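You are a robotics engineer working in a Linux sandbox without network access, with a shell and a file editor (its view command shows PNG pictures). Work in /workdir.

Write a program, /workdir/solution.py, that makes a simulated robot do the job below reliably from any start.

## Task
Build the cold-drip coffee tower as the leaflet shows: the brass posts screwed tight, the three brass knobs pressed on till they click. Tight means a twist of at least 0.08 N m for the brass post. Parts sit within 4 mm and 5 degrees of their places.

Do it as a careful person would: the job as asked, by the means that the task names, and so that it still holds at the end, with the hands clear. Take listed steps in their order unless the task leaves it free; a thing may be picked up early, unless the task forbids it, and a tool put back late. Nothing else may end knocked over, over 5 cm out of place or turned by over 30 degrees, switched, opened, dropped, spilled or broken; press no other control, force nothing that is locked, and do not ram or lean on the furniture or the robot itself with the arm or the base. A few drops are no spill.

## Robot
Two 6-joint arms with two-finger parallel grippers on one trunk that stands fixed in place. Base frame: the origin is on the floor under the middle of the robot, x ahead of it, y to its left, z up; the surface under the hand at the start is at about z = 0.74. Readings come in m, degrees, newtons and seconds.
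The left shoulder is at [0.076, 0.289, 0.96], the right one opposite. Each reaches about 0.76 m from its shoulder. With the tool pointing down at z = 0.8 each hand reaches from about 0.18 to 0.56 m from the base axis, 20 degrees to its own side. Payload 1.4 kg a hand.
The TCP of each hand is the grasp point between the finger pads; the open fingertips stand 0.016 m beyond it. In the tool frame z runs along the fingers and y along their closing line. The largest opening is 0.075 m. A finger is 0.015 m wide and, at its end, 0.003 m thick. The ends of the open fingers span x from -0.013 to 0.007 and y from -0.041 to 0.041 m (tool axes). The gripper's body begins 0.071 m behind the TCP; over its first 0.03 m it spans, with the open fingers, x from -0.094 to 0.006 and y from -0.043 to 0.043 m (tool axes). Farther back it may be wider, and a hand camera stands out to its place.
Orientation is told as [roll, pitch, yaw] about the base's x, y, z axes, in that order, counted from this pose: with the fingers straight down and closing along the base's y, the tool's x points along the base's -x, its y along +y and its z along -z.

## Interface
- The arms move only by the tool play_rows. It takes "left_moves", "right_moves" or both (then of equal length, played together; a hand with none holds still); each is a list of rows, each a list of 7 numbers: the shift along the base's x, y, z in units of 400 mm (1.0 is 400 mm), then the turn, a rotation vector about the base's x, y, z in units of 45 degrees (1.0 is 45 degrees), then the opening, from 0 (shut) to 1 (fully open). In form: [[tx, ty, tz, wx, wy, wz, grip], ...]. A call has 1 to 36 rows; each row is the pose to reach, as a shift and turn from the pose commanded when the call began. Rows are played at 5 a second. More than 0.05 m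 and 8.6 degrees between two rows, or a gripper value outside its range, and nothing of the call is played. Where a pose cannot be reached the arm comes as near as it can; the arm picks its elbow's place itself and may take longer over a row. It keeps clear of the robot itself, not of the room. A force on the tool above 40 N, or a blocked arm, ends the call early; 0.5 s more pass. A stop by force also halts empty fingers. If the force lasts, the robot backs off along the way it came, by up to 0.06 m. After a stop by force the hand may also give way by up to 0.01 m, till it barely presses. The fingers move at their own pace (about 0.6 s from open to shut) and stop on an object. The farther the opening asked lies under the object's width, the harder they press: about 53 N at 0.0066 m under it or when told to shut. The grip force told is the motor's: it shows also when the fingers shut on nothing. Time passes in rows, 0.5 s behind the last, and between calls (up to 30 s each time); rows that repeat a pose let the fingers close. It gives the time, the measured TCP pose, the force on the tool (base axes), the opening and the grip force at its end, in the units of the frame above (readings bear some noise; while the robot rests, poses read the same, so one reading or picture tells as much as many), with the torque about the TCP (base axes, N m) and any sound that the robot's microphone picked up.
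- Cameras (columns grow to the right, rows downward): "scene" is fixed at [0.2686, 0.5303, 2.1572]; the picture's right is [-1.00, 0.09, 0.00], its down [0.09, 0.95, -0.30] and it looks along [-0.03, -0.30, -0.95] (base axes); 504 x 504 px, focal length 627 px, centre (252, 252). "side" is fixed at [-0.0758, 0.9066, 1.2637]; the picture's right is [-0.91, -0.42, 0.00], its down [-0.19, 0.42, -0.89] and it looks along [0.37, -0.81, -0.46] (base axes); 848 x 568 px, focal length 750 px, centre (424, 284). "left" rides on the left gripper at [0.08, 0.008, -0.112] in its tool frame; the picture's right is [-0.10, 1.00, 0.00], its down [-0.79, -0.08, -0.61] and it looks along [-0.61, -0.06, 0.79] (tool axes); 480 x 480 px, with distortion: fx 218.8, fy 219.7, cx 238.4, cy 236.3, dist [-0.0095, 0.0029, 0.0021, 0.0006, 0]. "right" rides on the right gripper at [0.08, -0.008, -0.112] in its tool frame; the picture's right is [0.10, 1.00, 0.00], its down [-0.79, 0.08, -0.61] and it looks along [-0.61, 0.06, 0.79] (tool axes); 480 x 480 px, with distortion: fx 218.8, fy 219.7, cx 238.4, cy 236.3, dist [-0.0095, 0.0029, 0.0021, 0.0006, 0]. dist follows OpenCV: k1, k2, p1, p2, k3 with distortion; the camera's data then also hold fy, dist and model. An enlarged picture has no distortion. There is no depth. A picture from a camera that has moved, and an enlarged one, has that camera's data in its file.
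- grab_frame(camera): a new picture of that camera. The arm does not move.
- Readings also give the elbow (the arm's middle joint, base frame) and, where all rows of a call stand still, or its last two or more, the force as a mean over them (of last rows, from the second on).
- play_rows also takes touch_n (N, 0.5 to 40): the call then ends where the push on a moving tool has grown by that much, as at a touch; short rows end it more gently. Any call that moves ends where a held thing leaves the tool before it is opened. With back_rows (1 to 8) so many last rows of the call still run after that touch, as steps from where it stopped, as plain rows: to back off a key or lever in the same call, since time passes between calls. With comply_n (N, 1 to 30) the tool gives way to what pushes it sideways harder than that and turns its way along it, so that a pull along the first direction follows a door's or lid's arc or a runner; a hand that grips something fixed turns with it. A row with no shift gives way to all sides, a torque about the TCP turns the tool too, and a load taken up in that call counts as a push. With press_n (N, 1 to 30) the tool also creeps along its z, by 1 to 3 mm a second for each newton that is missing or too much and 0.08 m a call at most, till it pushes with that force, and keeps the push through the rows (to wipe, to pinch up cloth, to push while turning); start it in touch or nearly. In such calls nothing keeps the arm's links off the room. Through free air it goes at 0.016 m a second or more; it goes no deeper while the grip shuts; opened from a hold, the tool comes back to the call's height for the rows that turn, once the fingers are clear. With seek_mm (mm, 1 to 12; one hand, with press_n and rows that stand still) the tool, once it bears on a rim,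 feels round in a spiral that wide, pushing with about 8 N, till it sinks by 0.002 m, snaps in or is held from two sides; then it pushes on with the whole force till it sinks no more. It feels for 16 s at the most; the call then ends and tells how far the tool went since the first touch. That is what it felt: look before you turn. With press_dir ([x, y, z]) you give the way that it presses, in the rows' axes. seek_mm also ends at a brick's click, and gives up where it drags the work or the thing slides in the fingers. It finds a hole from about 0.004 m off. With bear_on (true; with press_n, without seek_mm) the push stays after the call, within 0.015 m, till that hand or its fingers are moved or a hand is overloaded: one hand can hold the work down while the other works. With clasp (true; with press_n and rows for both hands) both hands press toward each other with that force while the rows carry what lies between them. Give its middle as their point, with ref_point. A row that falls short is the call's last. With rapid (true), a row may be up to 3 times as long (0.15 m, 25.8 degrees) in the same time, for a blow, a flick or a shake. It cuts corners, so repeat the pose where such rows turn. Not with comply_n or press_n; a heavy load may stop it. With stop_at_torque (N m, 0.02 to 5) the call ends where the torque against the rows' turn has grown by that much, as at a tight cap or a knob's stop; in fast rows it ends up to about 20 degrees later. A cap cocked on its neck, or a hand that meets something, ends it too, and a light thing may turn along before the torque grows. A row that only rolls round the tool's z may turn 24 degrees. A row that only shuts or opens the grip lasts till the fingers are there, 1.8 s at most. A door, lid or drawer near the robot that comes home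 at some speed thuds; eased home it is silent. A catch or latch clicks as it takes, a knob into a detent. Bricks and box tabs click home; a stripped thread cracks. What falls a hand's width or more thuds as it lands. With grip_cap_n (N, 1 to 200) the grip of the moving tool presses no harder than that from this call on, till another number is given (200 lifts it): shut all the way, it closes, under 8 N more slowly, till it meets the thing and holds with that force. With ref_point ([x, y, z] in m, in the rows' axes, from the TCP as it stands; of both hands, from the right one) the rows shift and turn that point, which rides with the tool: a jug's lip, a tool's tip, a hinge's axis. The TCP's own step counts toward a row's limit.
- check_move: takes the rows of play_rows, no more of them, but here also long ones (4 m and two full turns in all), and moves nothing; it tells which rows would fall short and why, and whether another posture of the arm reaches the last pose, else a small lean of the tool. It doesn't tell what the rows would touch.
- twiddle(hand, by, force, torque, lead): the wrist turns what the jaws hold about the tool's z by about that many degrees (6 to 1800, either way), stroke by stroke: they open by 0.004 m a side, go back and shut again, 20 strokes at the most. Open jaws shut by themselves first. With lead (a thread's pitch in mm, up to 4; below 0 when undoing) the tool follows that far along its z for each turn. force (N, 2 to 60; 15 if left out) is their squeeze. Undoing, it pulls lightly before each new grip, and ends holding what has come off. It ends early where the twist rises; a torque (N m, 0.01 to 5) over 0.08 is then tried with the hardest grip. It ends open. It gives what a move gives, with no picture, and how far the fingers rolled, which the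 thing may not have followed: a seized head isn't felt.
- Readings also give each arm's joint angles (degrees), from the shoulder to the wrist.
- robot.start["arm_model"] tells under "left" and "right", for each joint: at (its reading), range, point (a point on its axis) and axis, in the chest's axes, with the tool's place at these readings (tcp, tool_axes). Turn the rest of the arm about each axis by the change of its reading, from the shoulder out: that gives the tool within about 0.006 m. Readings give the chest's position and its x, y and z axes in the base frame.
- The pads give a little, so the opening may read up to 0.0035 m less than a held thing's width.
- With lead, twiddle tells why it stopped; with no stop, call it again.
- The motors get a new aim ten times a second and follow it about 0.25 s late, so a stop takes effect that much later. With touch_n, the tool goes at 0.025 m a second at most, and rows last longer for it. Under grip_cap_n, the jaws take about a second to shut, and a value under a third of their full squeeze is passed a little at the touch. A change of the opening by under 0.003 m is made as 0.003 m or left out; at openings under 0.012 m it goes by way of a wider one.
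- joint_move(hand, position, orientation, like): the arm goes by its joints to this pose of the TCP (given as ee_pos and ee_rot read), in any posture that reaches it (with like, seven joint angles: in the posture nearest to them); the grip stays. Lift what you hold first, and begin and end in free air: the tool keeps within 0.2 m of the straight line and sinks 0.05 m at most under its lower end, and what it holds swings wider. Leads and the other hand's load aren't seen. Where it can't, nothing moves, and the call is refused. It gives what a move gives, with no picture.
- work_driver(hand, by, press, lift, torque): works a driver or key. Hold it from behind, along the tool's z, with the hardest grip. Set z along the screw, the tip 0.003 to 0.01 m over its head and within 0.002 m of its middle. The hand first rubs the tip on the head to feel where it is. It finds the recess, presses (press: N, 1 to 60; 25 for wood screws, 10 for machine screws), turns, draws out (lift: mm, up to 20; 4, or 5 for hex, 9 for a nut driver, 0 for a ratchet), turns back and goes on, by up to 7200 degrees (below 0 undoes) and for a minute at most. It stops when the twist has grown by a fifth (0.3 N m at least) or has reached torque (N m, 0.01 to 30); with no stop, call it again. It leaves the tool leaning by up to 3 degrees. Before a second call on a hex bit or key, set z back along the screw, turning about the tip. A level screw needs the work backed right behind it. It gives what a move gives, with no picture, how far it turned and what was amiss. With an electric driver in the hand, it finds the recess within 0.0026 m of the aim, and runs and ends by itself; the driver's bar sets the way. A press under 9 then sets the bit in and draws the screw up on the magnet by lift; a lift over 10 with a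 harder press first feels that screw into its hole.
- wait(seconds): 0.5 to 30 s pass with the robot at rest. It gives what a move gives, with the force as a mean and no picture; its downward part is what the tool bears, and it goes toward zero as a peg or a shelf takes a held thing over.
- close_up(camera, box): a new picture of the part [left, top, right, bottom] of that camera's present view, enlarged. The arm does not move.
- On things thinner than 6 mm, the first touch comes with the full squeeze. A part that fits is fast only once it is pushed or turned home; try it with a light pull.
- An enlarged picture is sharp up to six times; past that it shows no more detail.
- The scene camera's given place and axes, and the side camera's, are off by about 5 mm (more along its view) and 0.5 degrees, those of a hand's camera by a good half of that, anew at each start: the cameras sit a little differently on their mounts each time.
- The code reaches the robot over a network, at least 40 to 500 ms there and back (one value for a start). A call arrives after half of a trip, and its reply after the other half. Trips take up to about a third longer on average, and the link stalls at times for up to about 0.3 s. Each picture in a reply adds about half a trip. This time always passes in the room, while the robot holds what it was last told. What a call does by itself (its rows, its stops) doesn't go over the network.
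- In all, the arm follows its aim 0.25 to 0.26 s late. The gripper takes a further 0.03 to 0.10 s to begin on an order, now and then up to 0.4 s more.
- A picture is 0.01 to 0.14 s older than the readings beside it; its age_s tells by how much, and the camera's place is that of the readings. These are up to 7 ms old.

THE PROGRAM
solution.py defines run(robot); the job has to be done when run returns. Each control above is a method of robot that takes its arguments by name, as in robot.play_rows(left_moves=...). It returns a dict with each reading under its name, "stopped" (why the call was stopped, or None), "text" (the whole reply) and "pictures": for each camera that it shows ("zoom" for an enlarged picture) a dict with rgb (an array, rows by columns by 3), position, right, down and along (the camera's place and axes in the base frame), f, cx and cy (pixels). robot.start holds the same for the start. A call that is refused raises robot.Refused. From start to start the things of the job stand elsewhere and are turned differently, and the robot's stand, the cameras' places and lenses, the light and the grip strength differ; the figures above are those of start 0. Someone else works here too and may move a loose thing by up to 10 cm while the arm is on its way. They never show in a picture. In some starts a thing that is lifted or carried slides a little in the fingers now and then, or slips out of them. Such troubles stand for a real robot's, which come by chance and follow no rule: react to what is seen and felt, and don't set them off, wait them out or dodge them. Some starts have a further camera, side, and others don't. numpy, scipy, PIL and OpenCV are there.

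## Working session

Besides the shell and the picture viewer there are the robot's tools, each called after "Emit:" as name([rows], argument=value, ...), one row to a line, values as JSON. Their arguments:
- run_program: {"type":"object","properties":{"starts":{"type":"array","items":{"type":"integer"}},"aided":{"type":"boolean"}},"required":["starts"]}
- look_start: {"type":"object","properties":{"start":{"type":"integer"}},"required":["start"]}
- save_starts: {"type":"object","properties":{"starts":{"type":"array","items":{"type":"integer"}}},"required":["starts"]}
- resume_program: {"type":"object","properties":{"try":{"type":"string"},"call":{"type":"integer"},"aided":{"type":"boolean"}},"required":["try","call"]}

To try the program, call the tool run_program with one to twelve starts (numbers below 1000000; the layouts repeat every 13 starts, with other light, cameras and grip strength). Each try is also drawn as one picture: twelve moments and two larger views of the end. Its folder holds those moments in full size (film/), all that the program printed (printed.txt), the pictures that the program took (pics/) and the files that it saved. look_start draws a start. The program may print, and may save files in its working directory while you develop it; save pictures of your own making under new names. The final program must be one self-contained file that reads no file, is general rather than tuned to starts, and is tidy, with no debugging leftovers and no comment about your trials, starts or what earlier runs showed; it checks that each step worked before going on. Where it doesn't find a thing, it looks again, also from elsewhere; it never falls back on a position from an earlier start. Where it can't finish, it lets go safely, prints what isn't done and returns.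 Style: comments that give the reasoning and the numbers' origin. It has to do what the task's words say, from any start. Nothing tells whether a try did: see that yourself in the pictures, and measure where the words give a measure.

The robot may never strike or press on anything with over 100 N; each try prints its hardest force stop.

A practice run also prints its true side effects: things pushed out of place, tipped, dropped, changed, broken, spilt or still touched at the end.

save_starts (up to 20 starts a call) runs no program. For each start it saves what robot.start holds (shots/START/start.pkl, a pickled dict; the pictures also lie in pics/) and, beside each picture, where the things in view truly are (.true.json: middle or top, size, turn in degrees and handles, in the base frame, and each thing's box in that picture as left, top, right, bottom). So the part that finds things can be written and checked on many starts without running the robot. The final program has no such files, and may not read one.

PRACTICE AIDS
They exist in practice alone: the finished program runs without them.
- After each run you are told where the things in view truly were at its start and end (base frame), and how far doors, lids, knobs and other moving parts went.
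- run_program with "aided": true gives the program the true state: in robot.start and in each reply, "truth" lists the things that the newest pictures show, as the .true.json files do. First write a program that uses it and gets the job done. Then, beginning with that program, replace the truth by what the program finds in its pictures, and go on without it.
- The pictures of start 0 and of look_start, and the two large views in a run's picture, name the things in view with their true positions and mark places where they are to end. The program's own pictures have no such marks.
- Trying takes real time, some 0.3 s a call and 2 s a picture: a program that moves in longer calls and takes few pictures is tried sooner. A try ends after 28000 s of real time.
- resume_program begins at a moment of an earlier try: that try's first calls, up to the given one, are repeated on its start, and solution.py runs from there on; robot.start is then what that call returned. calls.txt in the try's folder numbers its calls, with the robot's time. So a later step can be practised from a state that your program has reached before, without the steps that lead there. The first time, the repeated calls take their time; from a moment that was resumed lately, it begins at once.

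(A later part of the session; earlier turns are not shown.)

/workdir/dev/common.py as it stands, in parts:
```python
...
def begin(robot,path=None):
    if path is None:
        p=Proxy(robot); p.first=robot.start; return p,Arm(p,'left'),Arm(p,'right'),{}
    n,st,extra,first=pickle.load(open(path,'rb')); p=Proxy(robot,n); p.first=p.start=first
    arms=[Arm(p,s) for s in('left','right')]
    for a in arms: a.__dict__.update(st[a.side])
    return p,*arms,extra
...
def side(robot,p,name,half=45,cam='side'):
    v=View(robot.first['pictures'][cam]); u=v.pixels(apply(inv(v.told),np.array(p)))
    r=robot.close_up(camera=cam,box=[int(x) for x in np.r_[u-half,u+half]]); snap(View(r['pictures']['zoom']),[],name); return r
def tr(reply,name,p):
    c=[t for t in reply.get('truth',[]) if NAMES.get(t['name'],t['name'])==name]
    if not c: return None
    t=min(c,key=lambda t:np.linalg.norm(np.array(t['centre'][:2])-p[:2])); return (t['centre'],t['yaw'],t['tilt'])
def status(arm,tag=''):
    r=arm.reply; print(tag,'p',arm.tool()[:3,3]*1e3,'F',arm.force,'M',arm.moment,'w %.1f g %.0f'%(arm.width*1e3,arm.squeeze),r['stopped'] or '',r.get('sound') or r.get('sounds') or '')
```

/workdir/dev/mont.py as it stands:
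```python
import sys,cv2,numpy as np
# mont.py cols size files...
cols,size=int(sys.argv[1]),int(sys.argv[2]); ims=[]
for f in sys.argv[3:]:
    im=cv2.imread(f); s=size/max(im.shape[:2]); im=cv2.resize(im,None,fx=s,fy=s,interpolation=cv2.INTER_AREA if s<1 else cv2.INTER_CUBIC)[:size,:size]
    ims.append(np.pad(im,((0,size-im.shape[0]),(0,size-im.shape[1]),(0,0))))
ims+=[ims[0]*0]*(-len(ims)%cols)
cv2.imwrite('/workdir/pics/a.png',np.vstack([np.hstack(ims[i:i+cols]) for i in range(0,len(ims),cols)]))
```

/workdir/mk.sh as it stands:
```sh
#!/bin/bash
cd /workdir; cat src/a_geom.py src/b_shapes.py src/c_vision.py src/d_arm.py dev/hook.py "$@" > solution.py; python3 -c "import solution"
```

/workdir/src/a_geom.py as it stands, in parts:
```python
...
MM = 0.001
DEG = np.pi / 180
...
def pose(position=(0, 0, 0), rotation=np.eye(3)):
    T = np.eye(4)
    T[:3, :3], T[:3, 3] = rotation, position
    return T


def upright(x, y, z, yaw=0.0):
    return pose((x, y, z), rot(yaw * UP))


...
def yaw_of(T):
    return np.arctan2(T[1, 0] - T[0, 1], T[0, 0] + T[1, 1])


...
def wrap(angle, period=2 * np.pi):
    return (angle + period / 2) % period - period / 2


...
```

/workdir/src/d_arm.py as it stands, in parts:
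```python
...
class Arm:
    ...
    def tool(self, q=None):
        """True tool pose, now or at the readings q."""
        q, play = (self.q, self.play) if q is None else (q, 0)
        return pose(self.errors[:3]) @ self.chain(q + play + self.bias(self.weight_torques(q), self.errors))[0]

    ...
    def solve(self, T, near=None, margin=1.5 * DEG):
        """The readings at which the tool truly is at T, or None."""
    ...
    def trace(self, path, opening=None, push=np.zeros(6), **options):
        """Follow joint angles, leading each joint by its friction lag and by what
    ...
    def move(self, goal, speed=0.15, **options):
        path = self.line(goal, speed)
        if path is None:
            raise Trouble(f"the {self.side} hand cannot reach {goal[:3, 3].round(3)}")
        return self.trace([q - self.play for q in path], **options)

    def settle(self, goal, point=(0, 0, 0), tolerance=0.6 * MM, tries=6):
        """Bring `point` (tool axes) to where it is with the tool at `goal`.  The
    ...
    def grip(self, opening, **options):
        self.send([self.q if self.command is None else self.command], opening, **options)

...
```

Emit:
run_program(starts=[1,11], aided=true)

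```text
start 1: the program ran to its end; ended at 73 s after 71 calls; force stops 0; side effects: tower low2 is still touched; picture: runs/008_start1/film.png
truly, at the start (base frame, m): tower base middle [0.403, 0.066, 0.754], turned 22.0 degrees; black post middle [0.394, 0.329, 0.799], turned -96.0 degrees; black post middle [0.389, 0.277, 0.799], turned -96.0 degrees; black post middle [0.384, 0.225, 0.799], turned -96.0 degrees; dark shelf middle [0.614, 0.216, 0.745], turned -69.0 degrees; pale shelf middle [0.636, 0.39, 0.745], turned -84.0 degrees; glass carafe middle [0.646, -0.049, 0.774], turned 85.0 degrees; grounds cup middle [0.553, -0.002, 0.764], turned -71.0 degrees; drip screen middle [0.486, -0.355, 0.75], turned 105.0 degrees; blue water tank middle [0.478, -0.152, 0.779], turned -49.0 degrees; tank lid middle [0.551, -0.264, 0.755], turned 121.0 degrees; brass post middle [0.45, 0.323, 0.81], turned -96.0 degrees; brass knob middle [0.658, -0.201, 0.75], turned 4.0 degrees; brass post middle [0.445, 0.272, 0.81], turned -96.0 degrees; brass knob middle [0.577, -0.073, 0.75], turned 61.0 degrees; brass post middle [0.44, 0.22, 0.81], turned -96.0 degrees
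truly, at the end (base frame, m): tower base middle [0.402, 0.067, 0.754], turned 22.0 degrees; black post middle [0.394, 0.329, 0.799], turned -96.0 degrees; black post middle [0.389, 0.277, 0.799], turned -96.0 degrees; black post middle [0.384, 0.225, 0.799], turned -96.0 degrees; dark shelf middle [0.614, 0.216, 0.745], turned -69.0 degrees; pale shelf middle [0.636, 0.39, 0.745], turned -84.0 degrees; glass carafe middle [0.646, -0.049, 0.774], turned 85.0 degrees; grounds cup middle [0.553, -0.002, 0.764], turned -71.0 degrees; drip screen middle [0.486, -0.355, 0.75], turned 105.0 degrees; blue water tank middle [0.478, -0.152, 0.779], turned -49.0 degrees; tank lid middle [0.551, -0.264, 0.755], turned 121.0 degrees; brass post middle [0.45, 0.323, 0.81], turned -96.0 degrees; brass knob middle [0.658, -0.201, 0.75], turned 4.0 degrees; brass post middle [0.445, 0.272, 0.81], turned -96.0 degrees; brass knob middle [0.577, -0.073, 0.75], turned 61.0 degrees; brass post middle [0.385, 0.108, 0.818], turned -94.0 degrees
 -0.03  0.01] w 14.0 g 57  
([0.44, 0.22, 0.811], -96.0, 0)
lift 6 p [433.74 220.97 822.33] F [ 0.   0.  -2.7] M [ 0.04 -0.07  0.01] w 14.0 g 57  
([0.439, 0.22, 0.813], -96.0, 0)
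lift 10 p [433.7  220.97 826.15] F [ 0.3  0.  -2.7] M [-0.01 -0.08  0.01] w 14.0 g 58  
([0.439, 0.22, 0.816], -96.0, 0)
lift 15 p [433.8  220.95 831.94] F [-0.6 -0.5 -2.3] M [ 0.08 -0.03  0.  ] w 14.0 g 57  
([0.439, 0.22, 0.822], -96.0, 0)
lift 25 p [434.16 220.88 841.7 ] F [-0.1 -0.4 -2.4] M [ 0.03 -0.05  0.  ] w 14.0 g 57  
([0.44, 0.22, 0.832], -96.0, 0)
lift 40 p [434.45 220.82 856.14] F [ 0.  -0.5 -2.9] M [ 0.   -0.08  0.  ] w 14.0 g 56  
([0.44, 0.22, 0.847], -96.0, 0)
inhand brass post 0.77 [ 0.11 -0.01 -0.24  0.05  0.06  0.  ]
inhand brass post 0.76 [-0.18  0.08  0.36  0.01 -0.1   0.  ]
locate base 0.81 [ 0.49  0.96  0.26  0.01 -0.11 -0.02]
settle 0.0008425904936503268
([0.385, 0.108, 0.829], -94.0, 0) [0.39 0.11 0.74]
checkpoint over call 64
down 0 p [380.86 108.18 835.3 ] F [ 1.7 -1.5  1.3] M [0.06 0.04 0.03] w 14.0 g 57  
   post bottom-S [ 0.3  -0.51 -0.08]
down -2 p [380.79 108.31 832.63] F [0.7 0.3 1.3] M [ 0.03  0.05 -0.02] w 14.0 g 57  
   post bottom-S [ 0.19 -0.34 -2.76]
down -4 p [380.83 108.29 831.12] F [ 0.8 -0.1  1.1] M [ 0.08  0.03 -0.01] w 14.0 g 57  
   post bottom-S [ 0.17 -0.34 -4.27]
down -6 p [380.64 108.88 827.52] F [ 0.5 -1.6 -1.3] M [0.06 0.01 0.05] w 14.0 g 57  
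   post bottom-S [-0.31  0.27 -7.89]
down -9 p [380.6  108.79 827.18] F [ 3.4 -1.3  3.5] M [-0.1   0.07 -0.06] w 14.0 g 57  
   post bottom-S [-0.34  0.27 -8.23]
down -12 p [380.62 108.98 826.9 ] F [ 2.3 -0.9  4.9] M [-0.05  0.02  0.05] w 14.0 g 57  
   post bottom-S [-0.34  0.46 -8.51]
([0.385, 0.108, 0.818], -94.0, 0) ([0.402, 0.067, 0.754], 22.0, 0)
time: 72.6
left_ee_pos: [0.3815, 0.1073, 0.8269]
left_ee_rot: [0.8, -0.3, -10.6]
left_wrist_force: [2.3, -0.9, 4.9]
left_moment: [-0.05, 0.02, 0.05]
left_width: 0.014
left_grip_force: 57.1
left_joint angles: [29.2, 38.5, 0.0, 88.3, 53.2, 90.9, 18.5]
left_elbow: [0.221, 0.2101, 1.1661]
right_ee_pos: [0.2011, -0.5529, 0.9627]
right_ee_rot: [-0.7, -0.8, -55.1]
right_wrist_force: [0.9, -1.2, 1.0]
right_moment: [-0.05, 0.01, -0.04]
right_width: 0.0749
right_grip_force: 0.1
right_joint angles: [-59.8, 12.6, 0.0, 94.4, 72.2, 90.6, -4.7]
right_elbow: [0.0989, -0.3669, 1.2181]
left joints allow a turn about the tool's z of: [140.0, -100.0]
chest position: [0.0, -0.0002, 0.9599]
chest axes: [[1.0, 0.0, 0.0001], [0.0, 1.0, 0.0], [-0.0001, 0.0, 1.0]]

start 11: the program ran to its end; ended at 67 s after 69 calls; force stops 0; side effects: tower low2 is still touched; picture: runs/008_start11/film.png
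truly, at the start (base frame, m): tower base middle [0.446, 0.15, 0.754], turned -95.0 degrees; black post middle [0.34, 0.398, 0.799], turned -91.0 degrees; black post middle [0.339, 0.346, 0.799], turned -91.0 degrees; black post middle [0.339, 0.294, 0.799], turned -91.0 degrees; dark shelf middle [0.564, 0.339, 0.745], turned -63.0 degrees; pale shelf middle [0.532, 0.567, 0.745], turned 27.0 degrees; glass carafe middle [0.401, 0.024, 0.774], turned -180.0 degrees; grounds cup middle [0.595, 0.01, 0.764], turned -18.0 degrees; drip screen middle [0.592, -0.086, 0.75], turned 34.0 degrees; blue water tank middle [0.544, -0.212, 0.779], turned -109.0 degrees; tank lid middle [0.431, -0.228, 0.755], turned 178.0 degrees; brass post middle [0.396, 0.397, 0.81], turned -91.0 degrees; brass knob middle [0.324, -0.033, 0.75], turned 71.0 degrees; brass post middle [0.395, 0.345, 0.81], turned -91.0 degrees; brass knob middle [0.335, 0.07, 0.75], turned -30.0 degrees; brass post middle [0.395, 0.293, 0.81], turned -91.0 degrees
truly, at the end (base frame, m): tower base middle [0.446, 0.15, 0.754], turned -95.0 degrees; black post middle [0.34, 0.398, 0.799], turned -91.0 degrees; black post middle [0.339, 0.346, 0.799], turned -91.0 degrees; black post middle [0.339, 0.294, 0.799], turned -91.0 degrees; dark shelf middle [0.564, 0.339, 0.745], turned -63.0 degrees; pale shelf middle [0.532, 0.567, 0.745], turned 27.0 degrees; glass carafe middle [0.401, 0.024, 0.774], turned -180.0 degrees; grounds cup middle [0.595, 0.01, 0.764], turned -18.0 degrees; drip screen middle [0.592, -0.086, 0.75], turned 34.0 degrees; blue water tank middle [0.544, -0.212, 0.779], turned -109.0 degrees; tank lid middle [0.431, -0.228, 0.755], turned 178.0 degrees; brass post middle [0.396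, 0.397, 0.81], turned -91.0 degrees; brass knob middle [0.324, -0.033, 0.75], turned 71.0 degrees; brass post middle [0.395, 0.345, 0.81], turned -91.0 degrees; brass knob middle [0.335, 0.07, 0.75], turned -30.0 degrees; brass post middle [0.403, 0.206, 0.825], turned -85.0 degrees
 -0.01 -0.01] w 14.0 g 53  
([0.394, 0.293, 0.812], -91.0, 1)
lift 6 p [394.31 293.77 824.75] F [-0.1  1.3 -3.7] M [ 0.06 -0.07 -0.05] w 14.0 g 53  
([0.395, 0.293, 0.814], -91.0, 1)
lift 10 p [394.37 293.96 827.99] F [-0.8  0.2 -2.5] M [-0.02 -0.03  0.01] w 14.0 g 53  
([0.395, 0.293, 0.818], -91.0, 1)
lift 15 p [393.95 294.82 833.17] F [ 0.4  0.2 -2. ] M [-0.04 -0.02  0.03] w 14.0 g 53  
([0.394, 0.294, 0.823], -91.0, 0)
lift 25 p [394.53 294.66 843.74] F [-2.7  0.  -2.6] M [ 0.06 -0.02  0.02] w 14.0 g 53  
([0.395, 0.294, 0.833], -91.0, 0)
lift 40 p [394.81 294.64 858.48] F [-0.7 -0.5 -2.4] M [ 0.04 -0.02  0.  ] w 14.0 g 53  
([0.395, 0.294, 0.848], -91.0, 0)
inhand brass post 0.76 [ 0.41  0.43 -0.76  0.43  0.13 -0.  ]
inhand brass post 0.7 [ 0.   -0.03 -0.06  0.01  0.02 -0.  ]
locate base 0.76 [-0.03 -0.09 -0.55  0.08  0.03  0.12]
settle 0.0007131576130450353
([0.403, 0.205, 0.83], -85.0, 0) [0.41 0.21 0.74]
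checkpoint over call 62
down 0 p [402.04 205.96 836.05] F [ 0.8 -0.5  1.4] M [-0.02  0.07 -0.02] w 13.7 g 53  
   post bottom-S [-0.47  0.57 -0.76]
down -2 p [402.44 205.99 835.43] F [-3.9  2.3  0. ] M [ 0.01 -0.01  0.  ] w 13.7 g 53  
   post bottom-S [-0.11  0.61 -1.39]
down -4 p [402.52 205.84 835.15] F [0.4 0.2 3.9] M [-0.04 -0.04 -0.02] w 13.7 g 53  
   post bottom-S [ 0.03  0.45 -1.66]
down -6 p [402.56 205.89 834.95] F [0.5 0.  4.9] M [-0.02 -0.02  0.02] w 13.7 g 54  
   post bottom-S [ 0.12  0.59 -1.86]
down -9 p [402.49 205.9  835.02] F [ 1.6 -0.5  6.6] M [ 0.04 -0.13 -0.01] w 13.7 g 53  
   post bottom-S [ 0.07  0.52 -1.79]
down -12 p [402.49 205.82 834.97] F [3.1 0.2 8.8] M [ 0.07 -0.15  0.01] w 13.7 g 53  
   post bottom-S [ 0.08  0.44 -1.83]
([0.403, 0.206, 0.825], -85.0, 1) ([0.446, 0.15, 0.754], -95.0, 0)
time: 66.4
left_ee_pos: [0.4011, 0.2089, 0.8365]
left_ee_rot: [0.8, 4.0, 2.7]
left_wrist_force: [3.1, 0.2, 8.8]
left_moment: [0.07, -0.15, 0.01]
left_width: 0.0137
left_grip_force: 52.8
left_joint angles: [12.9, 37.1, 0.0, 89.3, 57.7, 89.7, 15.5]
left_elbow: [0.2351, 0.26, 1.17]
right_ee_pos: [0.2014, -0.5536, 0.9624]
right_ee_rot: [-0.6, -1.0, -55.3]
right_wrist_force: [0.4, -1.4, 0.6]
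right_moment: [-0.05, 0.02, 0.0]
right_width: 0.075
right_grip_force: 0.0
right_joint angles: [-59.9, 12.7, 0.0, 94.3, 71.9, 90.6, -4.6]
right_elbow: [0.099, -0.3681, 1.218]
left joints allow a turn about the tool's z of: [140.0, -100.0]
chest position: [-0.0002, -0.0001, 0.9598]
chest axes: [[1.0, 0.0, 0.0001], [0.0, 1.0, 0.0], [-0.0001, 0.0, 1.0]]
```

```bash
cd /workdir && head -n 12 runs/008_start1/printed.txt; head -n 12 runs/008_start11/printed.txt; ls runs/008_start1/dbg; python3 dev/mont.py 5 320 runs/008_start1/dbg/*.png runs/008_start11/dbg/01[3-9].png
```

```text
left [1.75 2.23 1.01 1.29 0.98 1.43 1.17 1.72] [ 1.7  -0.83 -0.05] [-0.43 -0.97  0.5  -0.09 -0.97 -0.62] [ 0.9  -1.4  -0.76 -0.11  0.16 -0.01] [-0.27 -0.18]
locate brass post 0.69 [-1.2  -0.64 -1.57  0.11  0.01 -0.  ]
locate brass post 0.7 [ 0.66  0.05 -1.04  0.17  0.05 -0.  ]
at post p [434.73 220.26 819.45] F [ 1.9 -0.9 -0.9] M [ 0.01 -0.04  0.  ] w 30.4 g 0  
gripped p [434.75 220.72 819.46] F [ 4.57 -1.56 -0.57] M [0.03 0.01 0.05] w 14.0 g 57  
inhand brass post 0.75 [-0.64  0.3  -0.71 -0.02  0.34 -0.  ]
lift 3 p [434.09 220.75 820.33] F [ 0.  -0.8 -1.7] M [ 0.02 -0.03  0.01] w 14.0 g 57  
([0.44, 0.22, 0.811], -96.0, 0)
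lift 6 p [433.74 220.97 822.33] F [ 0.   0.  -2.7] M [ 0.04 -0.07  0.01] w 14.0 g 57  
([0.439, 0.22, 0.813], -96.0, 0)
lift 10 p [433.7  220.97 826.15] F [ 0.3  0.  -2.7] M [-0.01 -0.08  0.01] w 14.0 g 58  
([0.439, 0.22, 0.816], -96.0, 0)
left [1.29 1.48 0.78 1.07 1.38 1.64 1.37 0.88] [-16.33   1.91  -0.34] [ 0.22 -1.03 -0.11 -4.24  0.38  2.1 ] [-2.75  0.41  1.46 -0.03  0.16  0.13] [-0.33  0.1 ]
locate brass post 0.67 [ 1.63  1.16 -2.11  0.03  0.05 -0.  ]
locate brass post 0.65 [ 0.05  0.12 -2.32  0.05  0.03 -0.  ]
at post p [395.39 294.8  820.11] F [ 3.1  0.  -0.8] M [0.05 0.06 0.03] w 30.2 g 0  
gripped p [395.16 294.63 820.11] F [ 2.22  0.32 -0.29] M [0.08 0.07 0.01] w 14.0 g 53  
inhand brass post 0.7 [ 0.7  -0.19 -1.37 -0.44  0.13  0.  ]
lift 3 p [394.09 294.41 822.01] F [-3.3  0.4 -2. ] M [ 0.03 -0.01 -0.01] w 14.0 g 53  
([0.394, 0.293, 0.812], -91.0, 1)
lift 6 p [394.31 293.77 824.75] F [-0.1  1.3 -3.7] M [ 0.06 -0.07 -0.05] w 14.0 g 53  
([0.395, 0.293, 0.814], -91.0, 1)
lift 10 p [394.37 293.96 827.99] F [-0.8  0.2 -2.5] M [-0.02 -0.03  0.01] w 14.0 g 53  
([0.395, 0.293, 0.818], -91.0, 1)
001.png
002.png
003.png
004.png
005.png
006.png
007.png
008.png
009.png
010.png
011.png
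012.png
013.png
014.png
015.png
016.png
```

View /workdir/pics/a.png

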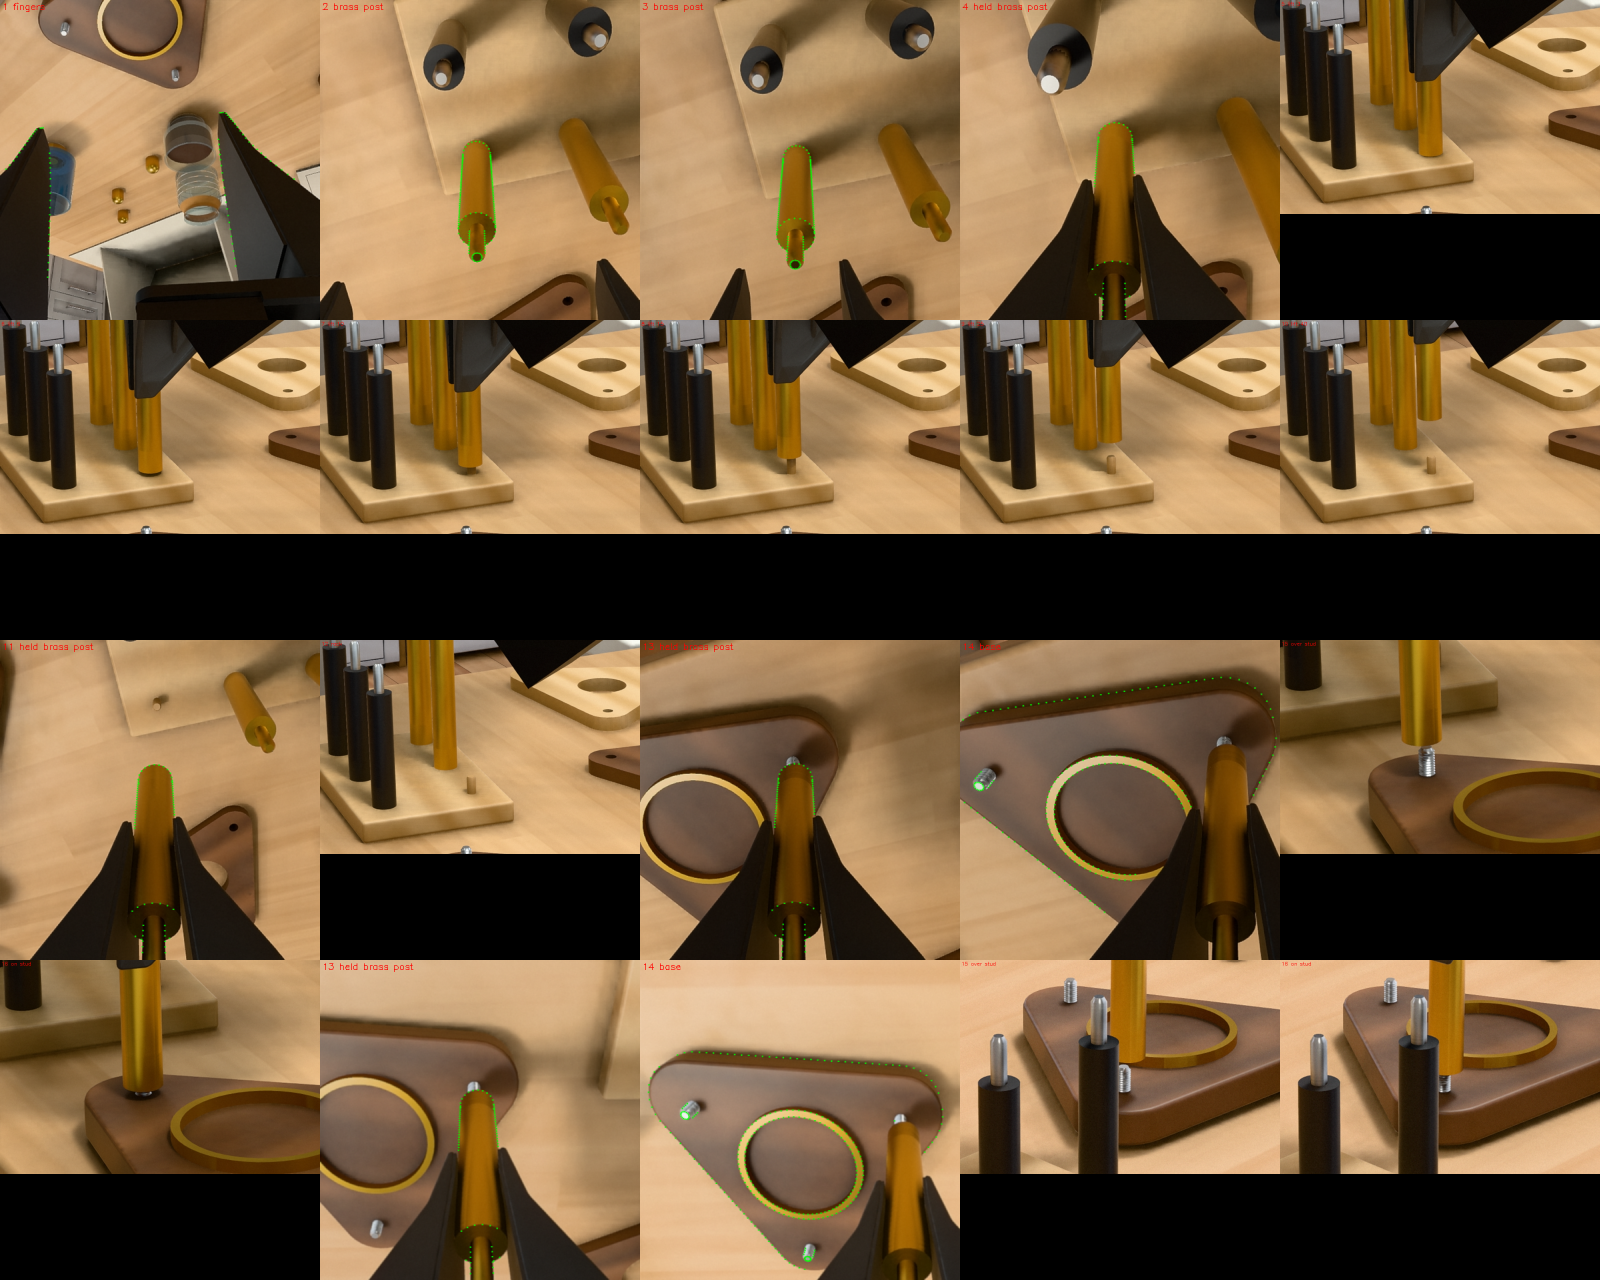

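```bash
cd /workdir && ls runs/008_start11/pics | tail -n 22 | tr '\n' ' '; python3 dev/mont.py 2 800 runs/008_start11/dbg/013.png runs/008_start11/dbg/014.png runs/008_start11/dbg/003.png runs/008_start11/dbg/011.png
```

```text
043_zoom.json 043_zoom.png 046_zoom.json 046_zoom.png 048_zoom.json 048_zoom.png 050_zoom.json 050_zoom.png 052_zoom.json 052_zoom.png 055_zoom.json 055_zoom.png 056_zoom.json 056_zoom.png 064_zoom.json 064_zoom.png 065_zoom.json 065_zoom.png 072_zoom.json 072_zoom.png 080_zoom.json 080_zoom.png 
```

View /workdir/pics/a.png

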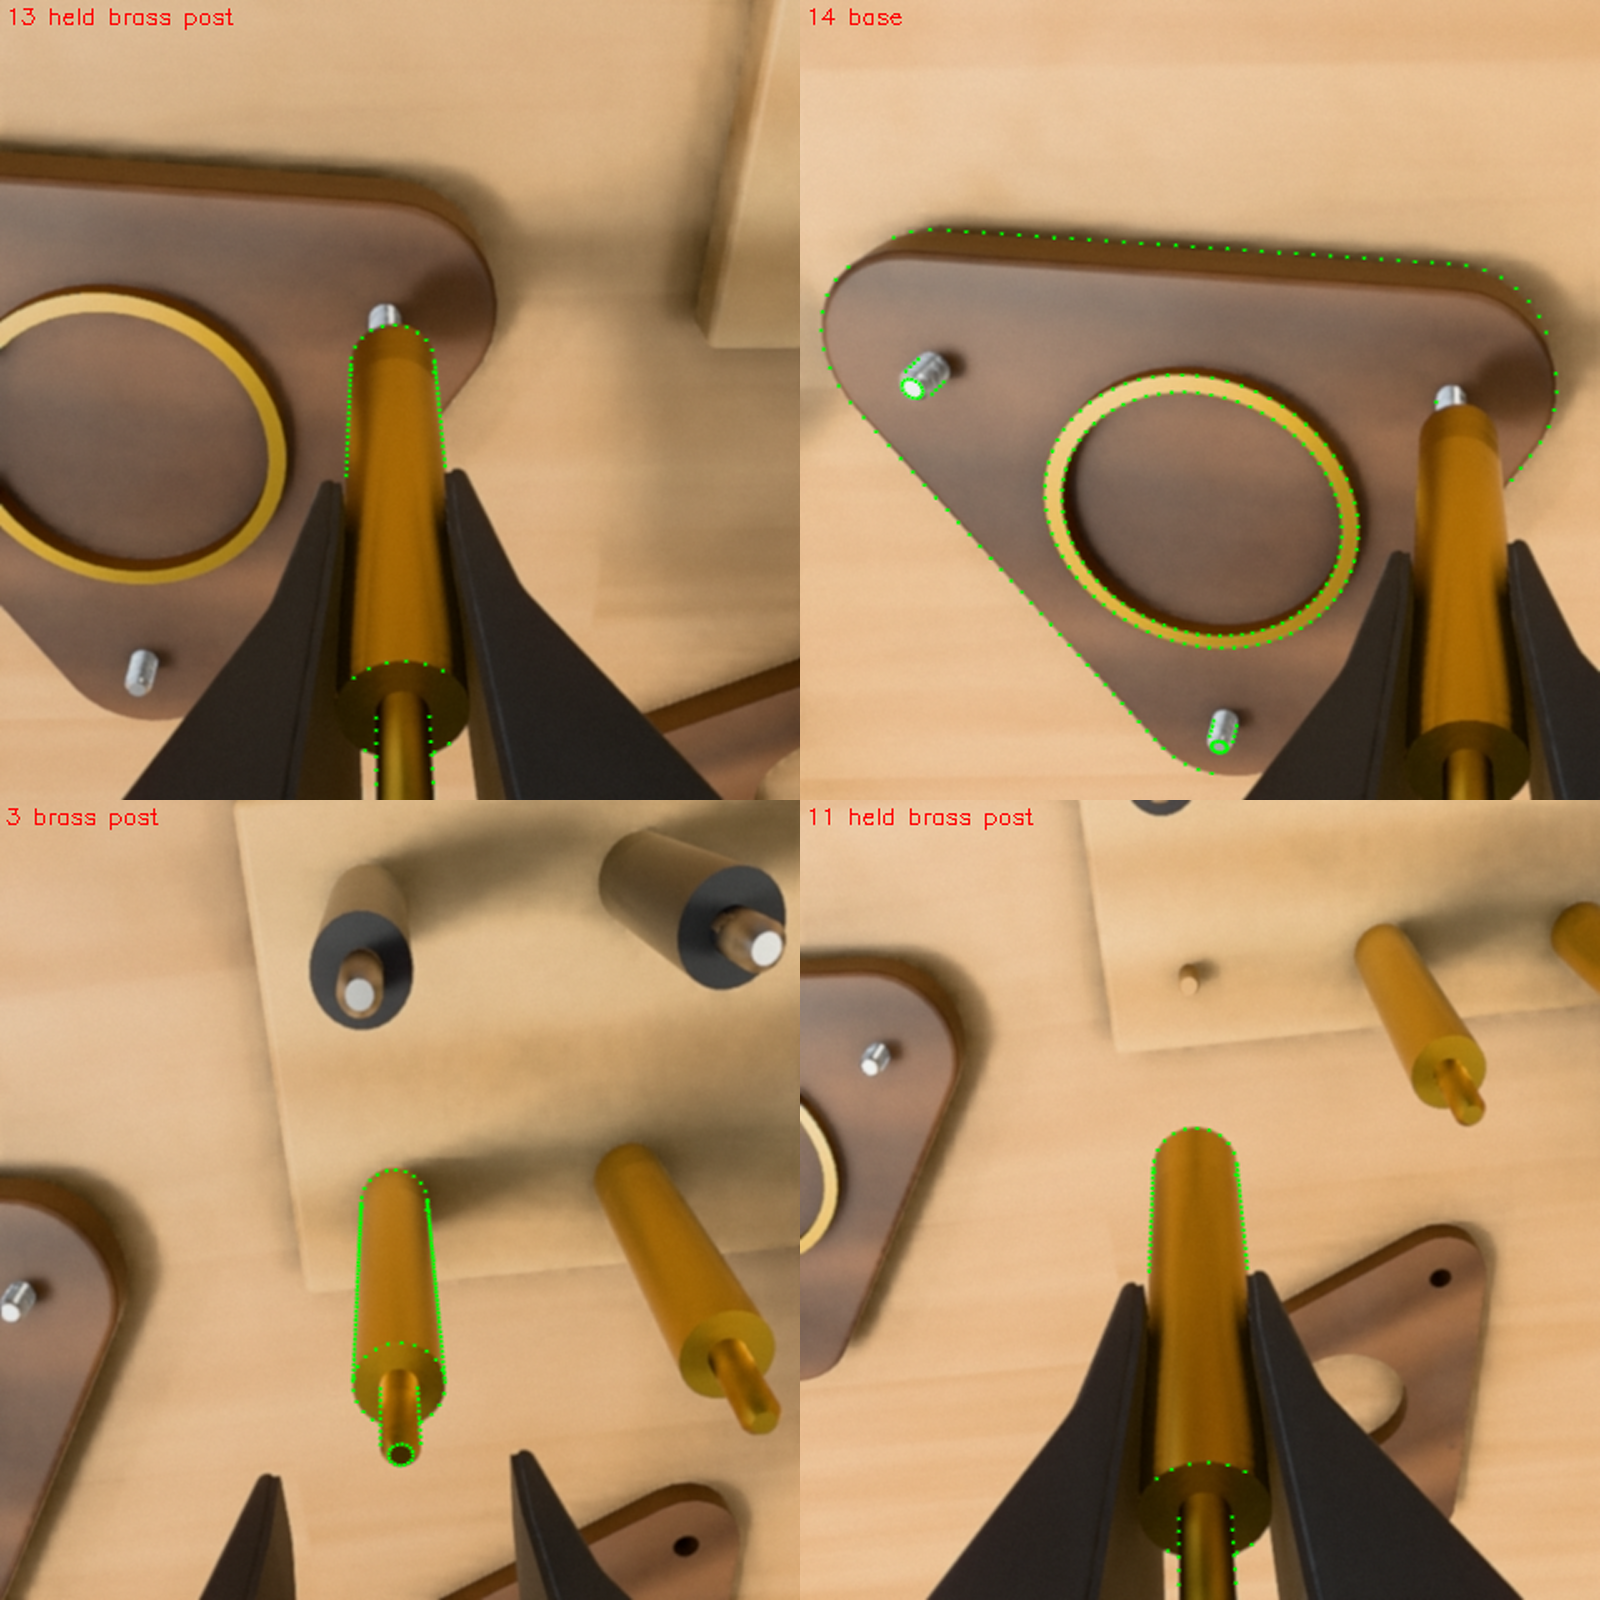

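```bash
cd /workdir && python3 - <<'E'
import cv2,numpy as np
ims=[]
for s,c in ((1,(265,315)),(11,(440,270))):
  for n in (15,16):
    im=cv2.imread(f'runs/008_start{s}/dbg/0{n}.png'); x,y=c
    ims.append(cv2.resize(im[y-130:y+130,x-130:x+130],None,fx=3,fy=3,interpolation=cv2.INTER_CUBIC))
cv2.imwrite('pics/a.png',np.vstack([np.hstack(ims[:2]),np.hstack(ims[2:])]))
E
cat > dev/exp4.py <<'E'
def run(robot):
    robot,L,R,x=begin(robot,'/workdir/runs/008_start1/over.pkl'); H,S,G,B=x['H'],x['S'],x['G'],x['B']
    def at(dz,a): return pose(S[:3,3])@upright(0,0,dz*MM,a*DEG)@pose(-S[:3,3])@G
    def rel(): 
        T=L.tool()@H; return (T[:3,3]-S[:3,3])*1e3, round(wrap(yaw_of(L.tool()@H)-yaw_of(G@H))/DEG,1)
    def arc(dz,a0,a1,step=7.5,**kw):
        path=[L.q]
        for a in np.linspace(a0,a1,2+int(abs(a1-a0)/step))[1:]:
            q=L.solve(at(dz,a),path[-1]); assert q is not None,a
            path.append(q)
        return L.trace(path[1:],**kw)
    print([a for a in range(-150,150,10) if L.solve(at(-8,a)) is not None])
    for dz in (0,-3,-6,-10): L.move(at(dz,0),.02)
    status(L,'down'); print(rel())
    cur=0; lo=-70; dz=-10
    for stroke in range(16):
        for a in np.linspace(cur,lo,4)[1:]:
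            arc(dz,cur,a); cur=a; print(stroke,*rel(),L.force,L.moment,L.reply['stopped'] or '', [l for l in L.reply['text'].split('\n') if 'sound' in l or 'heard' in l] or '')
        r=side(robot,S[:3,3],f'stroke {stroke}',30); p=tr(r,'brass post',S[:3,3]); b=tr(r,'base',S[:3,3]); print('   ',p,b)
        if abs(b[1]-22)>6: break
        z=rel()[0][2]
        L.grip(.024); arc(z,cur,40,step=22,rapid=True); cur=40; L.settle(at(z,cur),point=H[:3,3],tolerance=1*MM,tries=2); L.grip(0); dz=z-2
E
./mk.sh dev/common.py dev/exp4.py
```

```text
(no output)
```

View /workdir/pics/a.png

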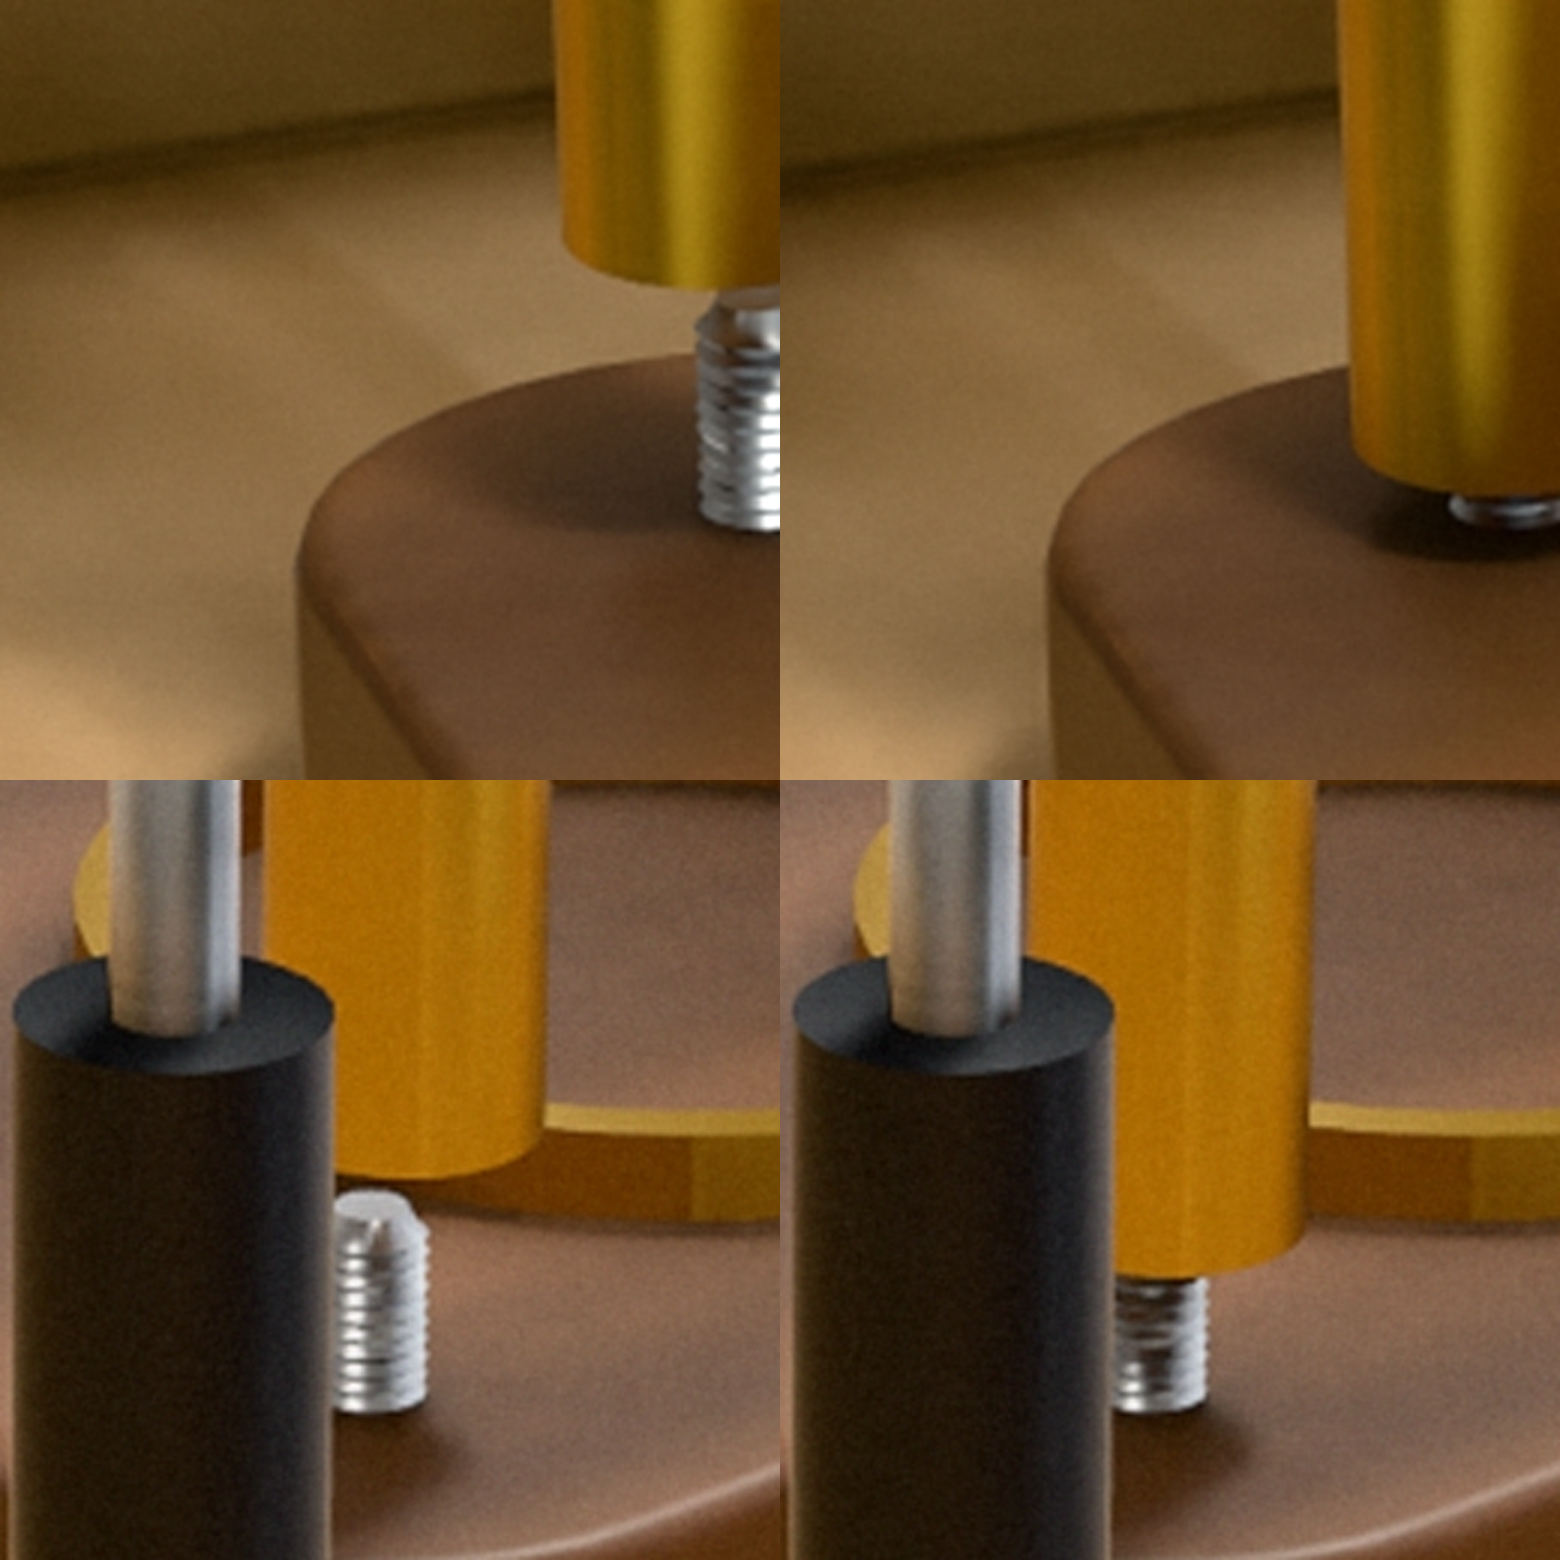

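Emit:
resume_program(try="008_start1", call=64, aided=true)

```text
start 1: the program ran to its end; ended at 235 s after 131 calls; force stops 0; side effects: tower low2 is still touched; picture: runs/009_start1/film.png
truly, at the start (base frame, m): tower base middle [0.403, 0.066, 0.754], turned 22.0 degrees; black post middle [0.394, 0.329, 0.799], turned -96.0 degrees; black post middle [0.389, 0.277, 0.799], turned -96.0 degrees; black post middle [0.384, 0.225, 0.799], turned -96.0 degrees; dark shelf middle [0.614, 0.216, 0.745], turned -69.0 degrees; pale shelf middle [0.636, 0.39, 0.745], turned -84.0 degrees; glass carafe middle [0.646, -0.049, 0.774], turned 85.0 degrees; grounds cup middle [0.553, -0.002, 0.764], turned -71.0 degrees; drip screen middle [0.486, -0.355, 0.75], turned 105.0 degrees; blue water tank middle [0.478, -0.152, 0.779], turned -49.0 degrees; tank lid middle [0.551, -0.264, 0.755], turned 121.0 degrees; brass post middle [0.45, 0.323, 0.81], turned -96.0 degrees; brass knob middle [0.658, -0.201, 0.75], turned 4.0 degrees; brass post middle [0.445, 0.272, 0.81], turned -96.0 degrees; brass knob middle [0.577, -0.073, 0.75], turned 61.0 degrees; brass post middle [0.44, 0.22, 0.81], turned -96.0 degrees
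truly, at the end (base frame, m): tower base middle [0.407, 0.06, 0.756], turned 6.0 degrees; black post middle [0.394, 0.329, 0.799], turned -96.0 degrees; black post middle [0.389, 0.277, 0.799], turned -96.0 degrees; black post middle [0.384, 0.225, 0.799], turned -96.0 degrees; dark shelf middle [0.614, 0.216, 0.745], turned -69.0 degrees; pale shelf middle [0.636, 0.39, 0.745], turned -84.0 degrees; glass carafe middle [0.646, -0.049, 0.774], turned 85.0 degrees; grounds cup middle [0.553, -0.002, 0.764], turned -71.0 degrees; drip screen middle [0.486, -0.355, 0.75], turned 105.0 degrees; blue water tank middle [0.478, -0.152, 0.779], turned -49.0 degrees; tank lid middle [0.551, -0.264, 0.755], turned 121.0 degrees; brass post middle [0.45, 0.323, 0.81], turned -96.0 degrees; brass knob middle [0.658, -0.201, 0.75], turned 4.0 degrees; brass post middle [0.445, 0.272, 0.81], turned -96.0 degrees; brass knob middle [0.577, -0.073, 0.75], turned 61.0 degrees; brass post middle [0.4, 0.106, 0.815], turned -109.0 degrees
[0.403, 0.067, 0.754], 21.0, 0)
6 [ -0.24   1.48 -10.41] 3.6 [0.9 0.6 1.2] [ 0.   -0.02  0.04]  
6 [ 0.49  1.66 -9.86] -33.1 [ 6.6 -5.   1. ] [0.08 0.23 0.07]  
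6 [  0.99   2.1  -10.14] -69.4 [ 3.8 -3.4  1.2] [-0.17 -0.01  0.12]  
    ([0.387, 0.109, 0.816], -97.0, 0) ([0.403, 0.067, 0.754], 21.0, 0)
7 [-1.09  1.97 -9.88] 3.8 [-6.2  3.7  1.3] [ 0.01 -0.02  0.03]  
7 [-0.22  2.54 -9.18] -33.1 [ 4.4 -2.1  1.4] [-0.01 -0.03  0.03]  
7 [ 0.69  2.75 -9.35] -69.6 [ 5.9 -4.7  0. ] [0.02 0.03 0.05]  
    ([0.387, 0.109, 0.816], 154.0, 0) ([0.403, 0.067, 0.754], 21.0, 0)
8 [ -1.01   1.56 -10.58] 3.7 [-8.1  3.2 -0.1] [ 0.04 -0.25  0.05]  
8 [-0.06  2.4  -9.86] -33.0 [ 2.4 -1.4 -0.2] [-0.04  0.07  0.03]  
8 [ 0.94  2.84 -9.95] -69.8 [ 5.3 -2.7  1.9] [0.07 0.24 0.06]  
    ([0.387, 0.109, 0.815], 45.0, 0) ([0.403, 0.067, 0.755], 21.0, 0)
9 [ -1.24   2.01 -10.89] 3.5 [-7.9  3.3  0. ] [-0.14 -0.25  0.04]  
9 [ -0.24   2.14 -10.26] -32.8 [ 4.1 -2.3  1.3] [-0.06  0.06  0.06]  
9 [  0.86   2.68 -10.36] -69.6 [ 4.1 -2.7  1.4] [-0.05  0.    0.08]  
    ([0.387, 0.109, 0.815], -65.0, 0) ([0.403, 0.067, 0.754], 21.0, 0)
10 [ -0.88   2.53 -11.13] 3.9 [-4.6  1.9  0. ] [0.1  0.03 0.03]  
10 [  0.12   2.19 -10.58] -32.7 [ 4.9 -3.7  0. ] [ 0.01 -0.02  0.09]  
10 [  0.94   2.87 -10.66] -69.5 [ 4.  -1.5  0.7] [-0.25 -0.12  0.07]  
    ([0.387, 0.109, 0.815], -175.0, 0) ([0.403, 0.067, 0.754], 21.0, 0)
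11 [ -2.8    2.42 -12.1 ] 4.0 [-6.9  3.4  0.6] [-0.03 -0.02  0.03]  
11 [ -1.47   4.21 -11.54] -32.8 [ 2.2 -2.3  1.1] [0.11 0.05 0.08]  
11 [  0.35   4.83 -11.38] -69.4 [ 4.2 -1.4  1.7] [-0.22 -0.02  0.07]  
    ([0.387, 0.11, 0.815], 76.0, 0) ([0.403, 0.068, 0.754], 21.0, 0)
12 [ -2.55   2.45 -11.8 ] 3.9 [-5.7  2.5  0.8] [ 0.04 -0.01  0.07]  
12 [ -1.67   4.07 -11.48] -32.9 [0.4 0.5 1.3] [-0.04  0.11  0.08]  
12 [  0.73   4.78 -11.48] -69.3 [ 4.7 -2.3  1.9] [-0.24  0.05  0.06]  
    ([0.387, 0.11, 0.814], -34.0, 0) ([0.403, 0.068, 0.754], 21.0, 0)
13 [ -0.26   1.98 -11.15] 3.7 [-5.3  2.8 -0.1] [0.15 0.02 0.09]  
13 [  1.22   1.84 -10.5 ] -31.1 [ 5.7 -4.5  1.2] [0.15 0.11 0.29]  
13 [  1.8    4.11 -10.73] -68.0 [ 3.  -1.7  1.5] [-0.12 -0.01  0.26]  
    ([0.388, 0.11, 0.814], -96.0, 0) ([0.404, 0.067, 0.754], 20.0, 0)
14 [  0.48   2.44 -11.27] 5.4 [-5.4  3.5  1.1] [ 0.04 -0.04  0.36]  
14 [  1.58   4.44 -10.61] -31.1 [ 5.1 -3.1  1. ] [-0.12  0.12  0.37]  
14 [ 12.93   3.26 -10.24] -68.1 [4.1 0.5 0.5] [0.01 0.13 0.3 ]  
    ([0.4, 0.106, 0.815], -109.0, 2) ([0.407, 0.06, 0.756], 6.0, 2)
```

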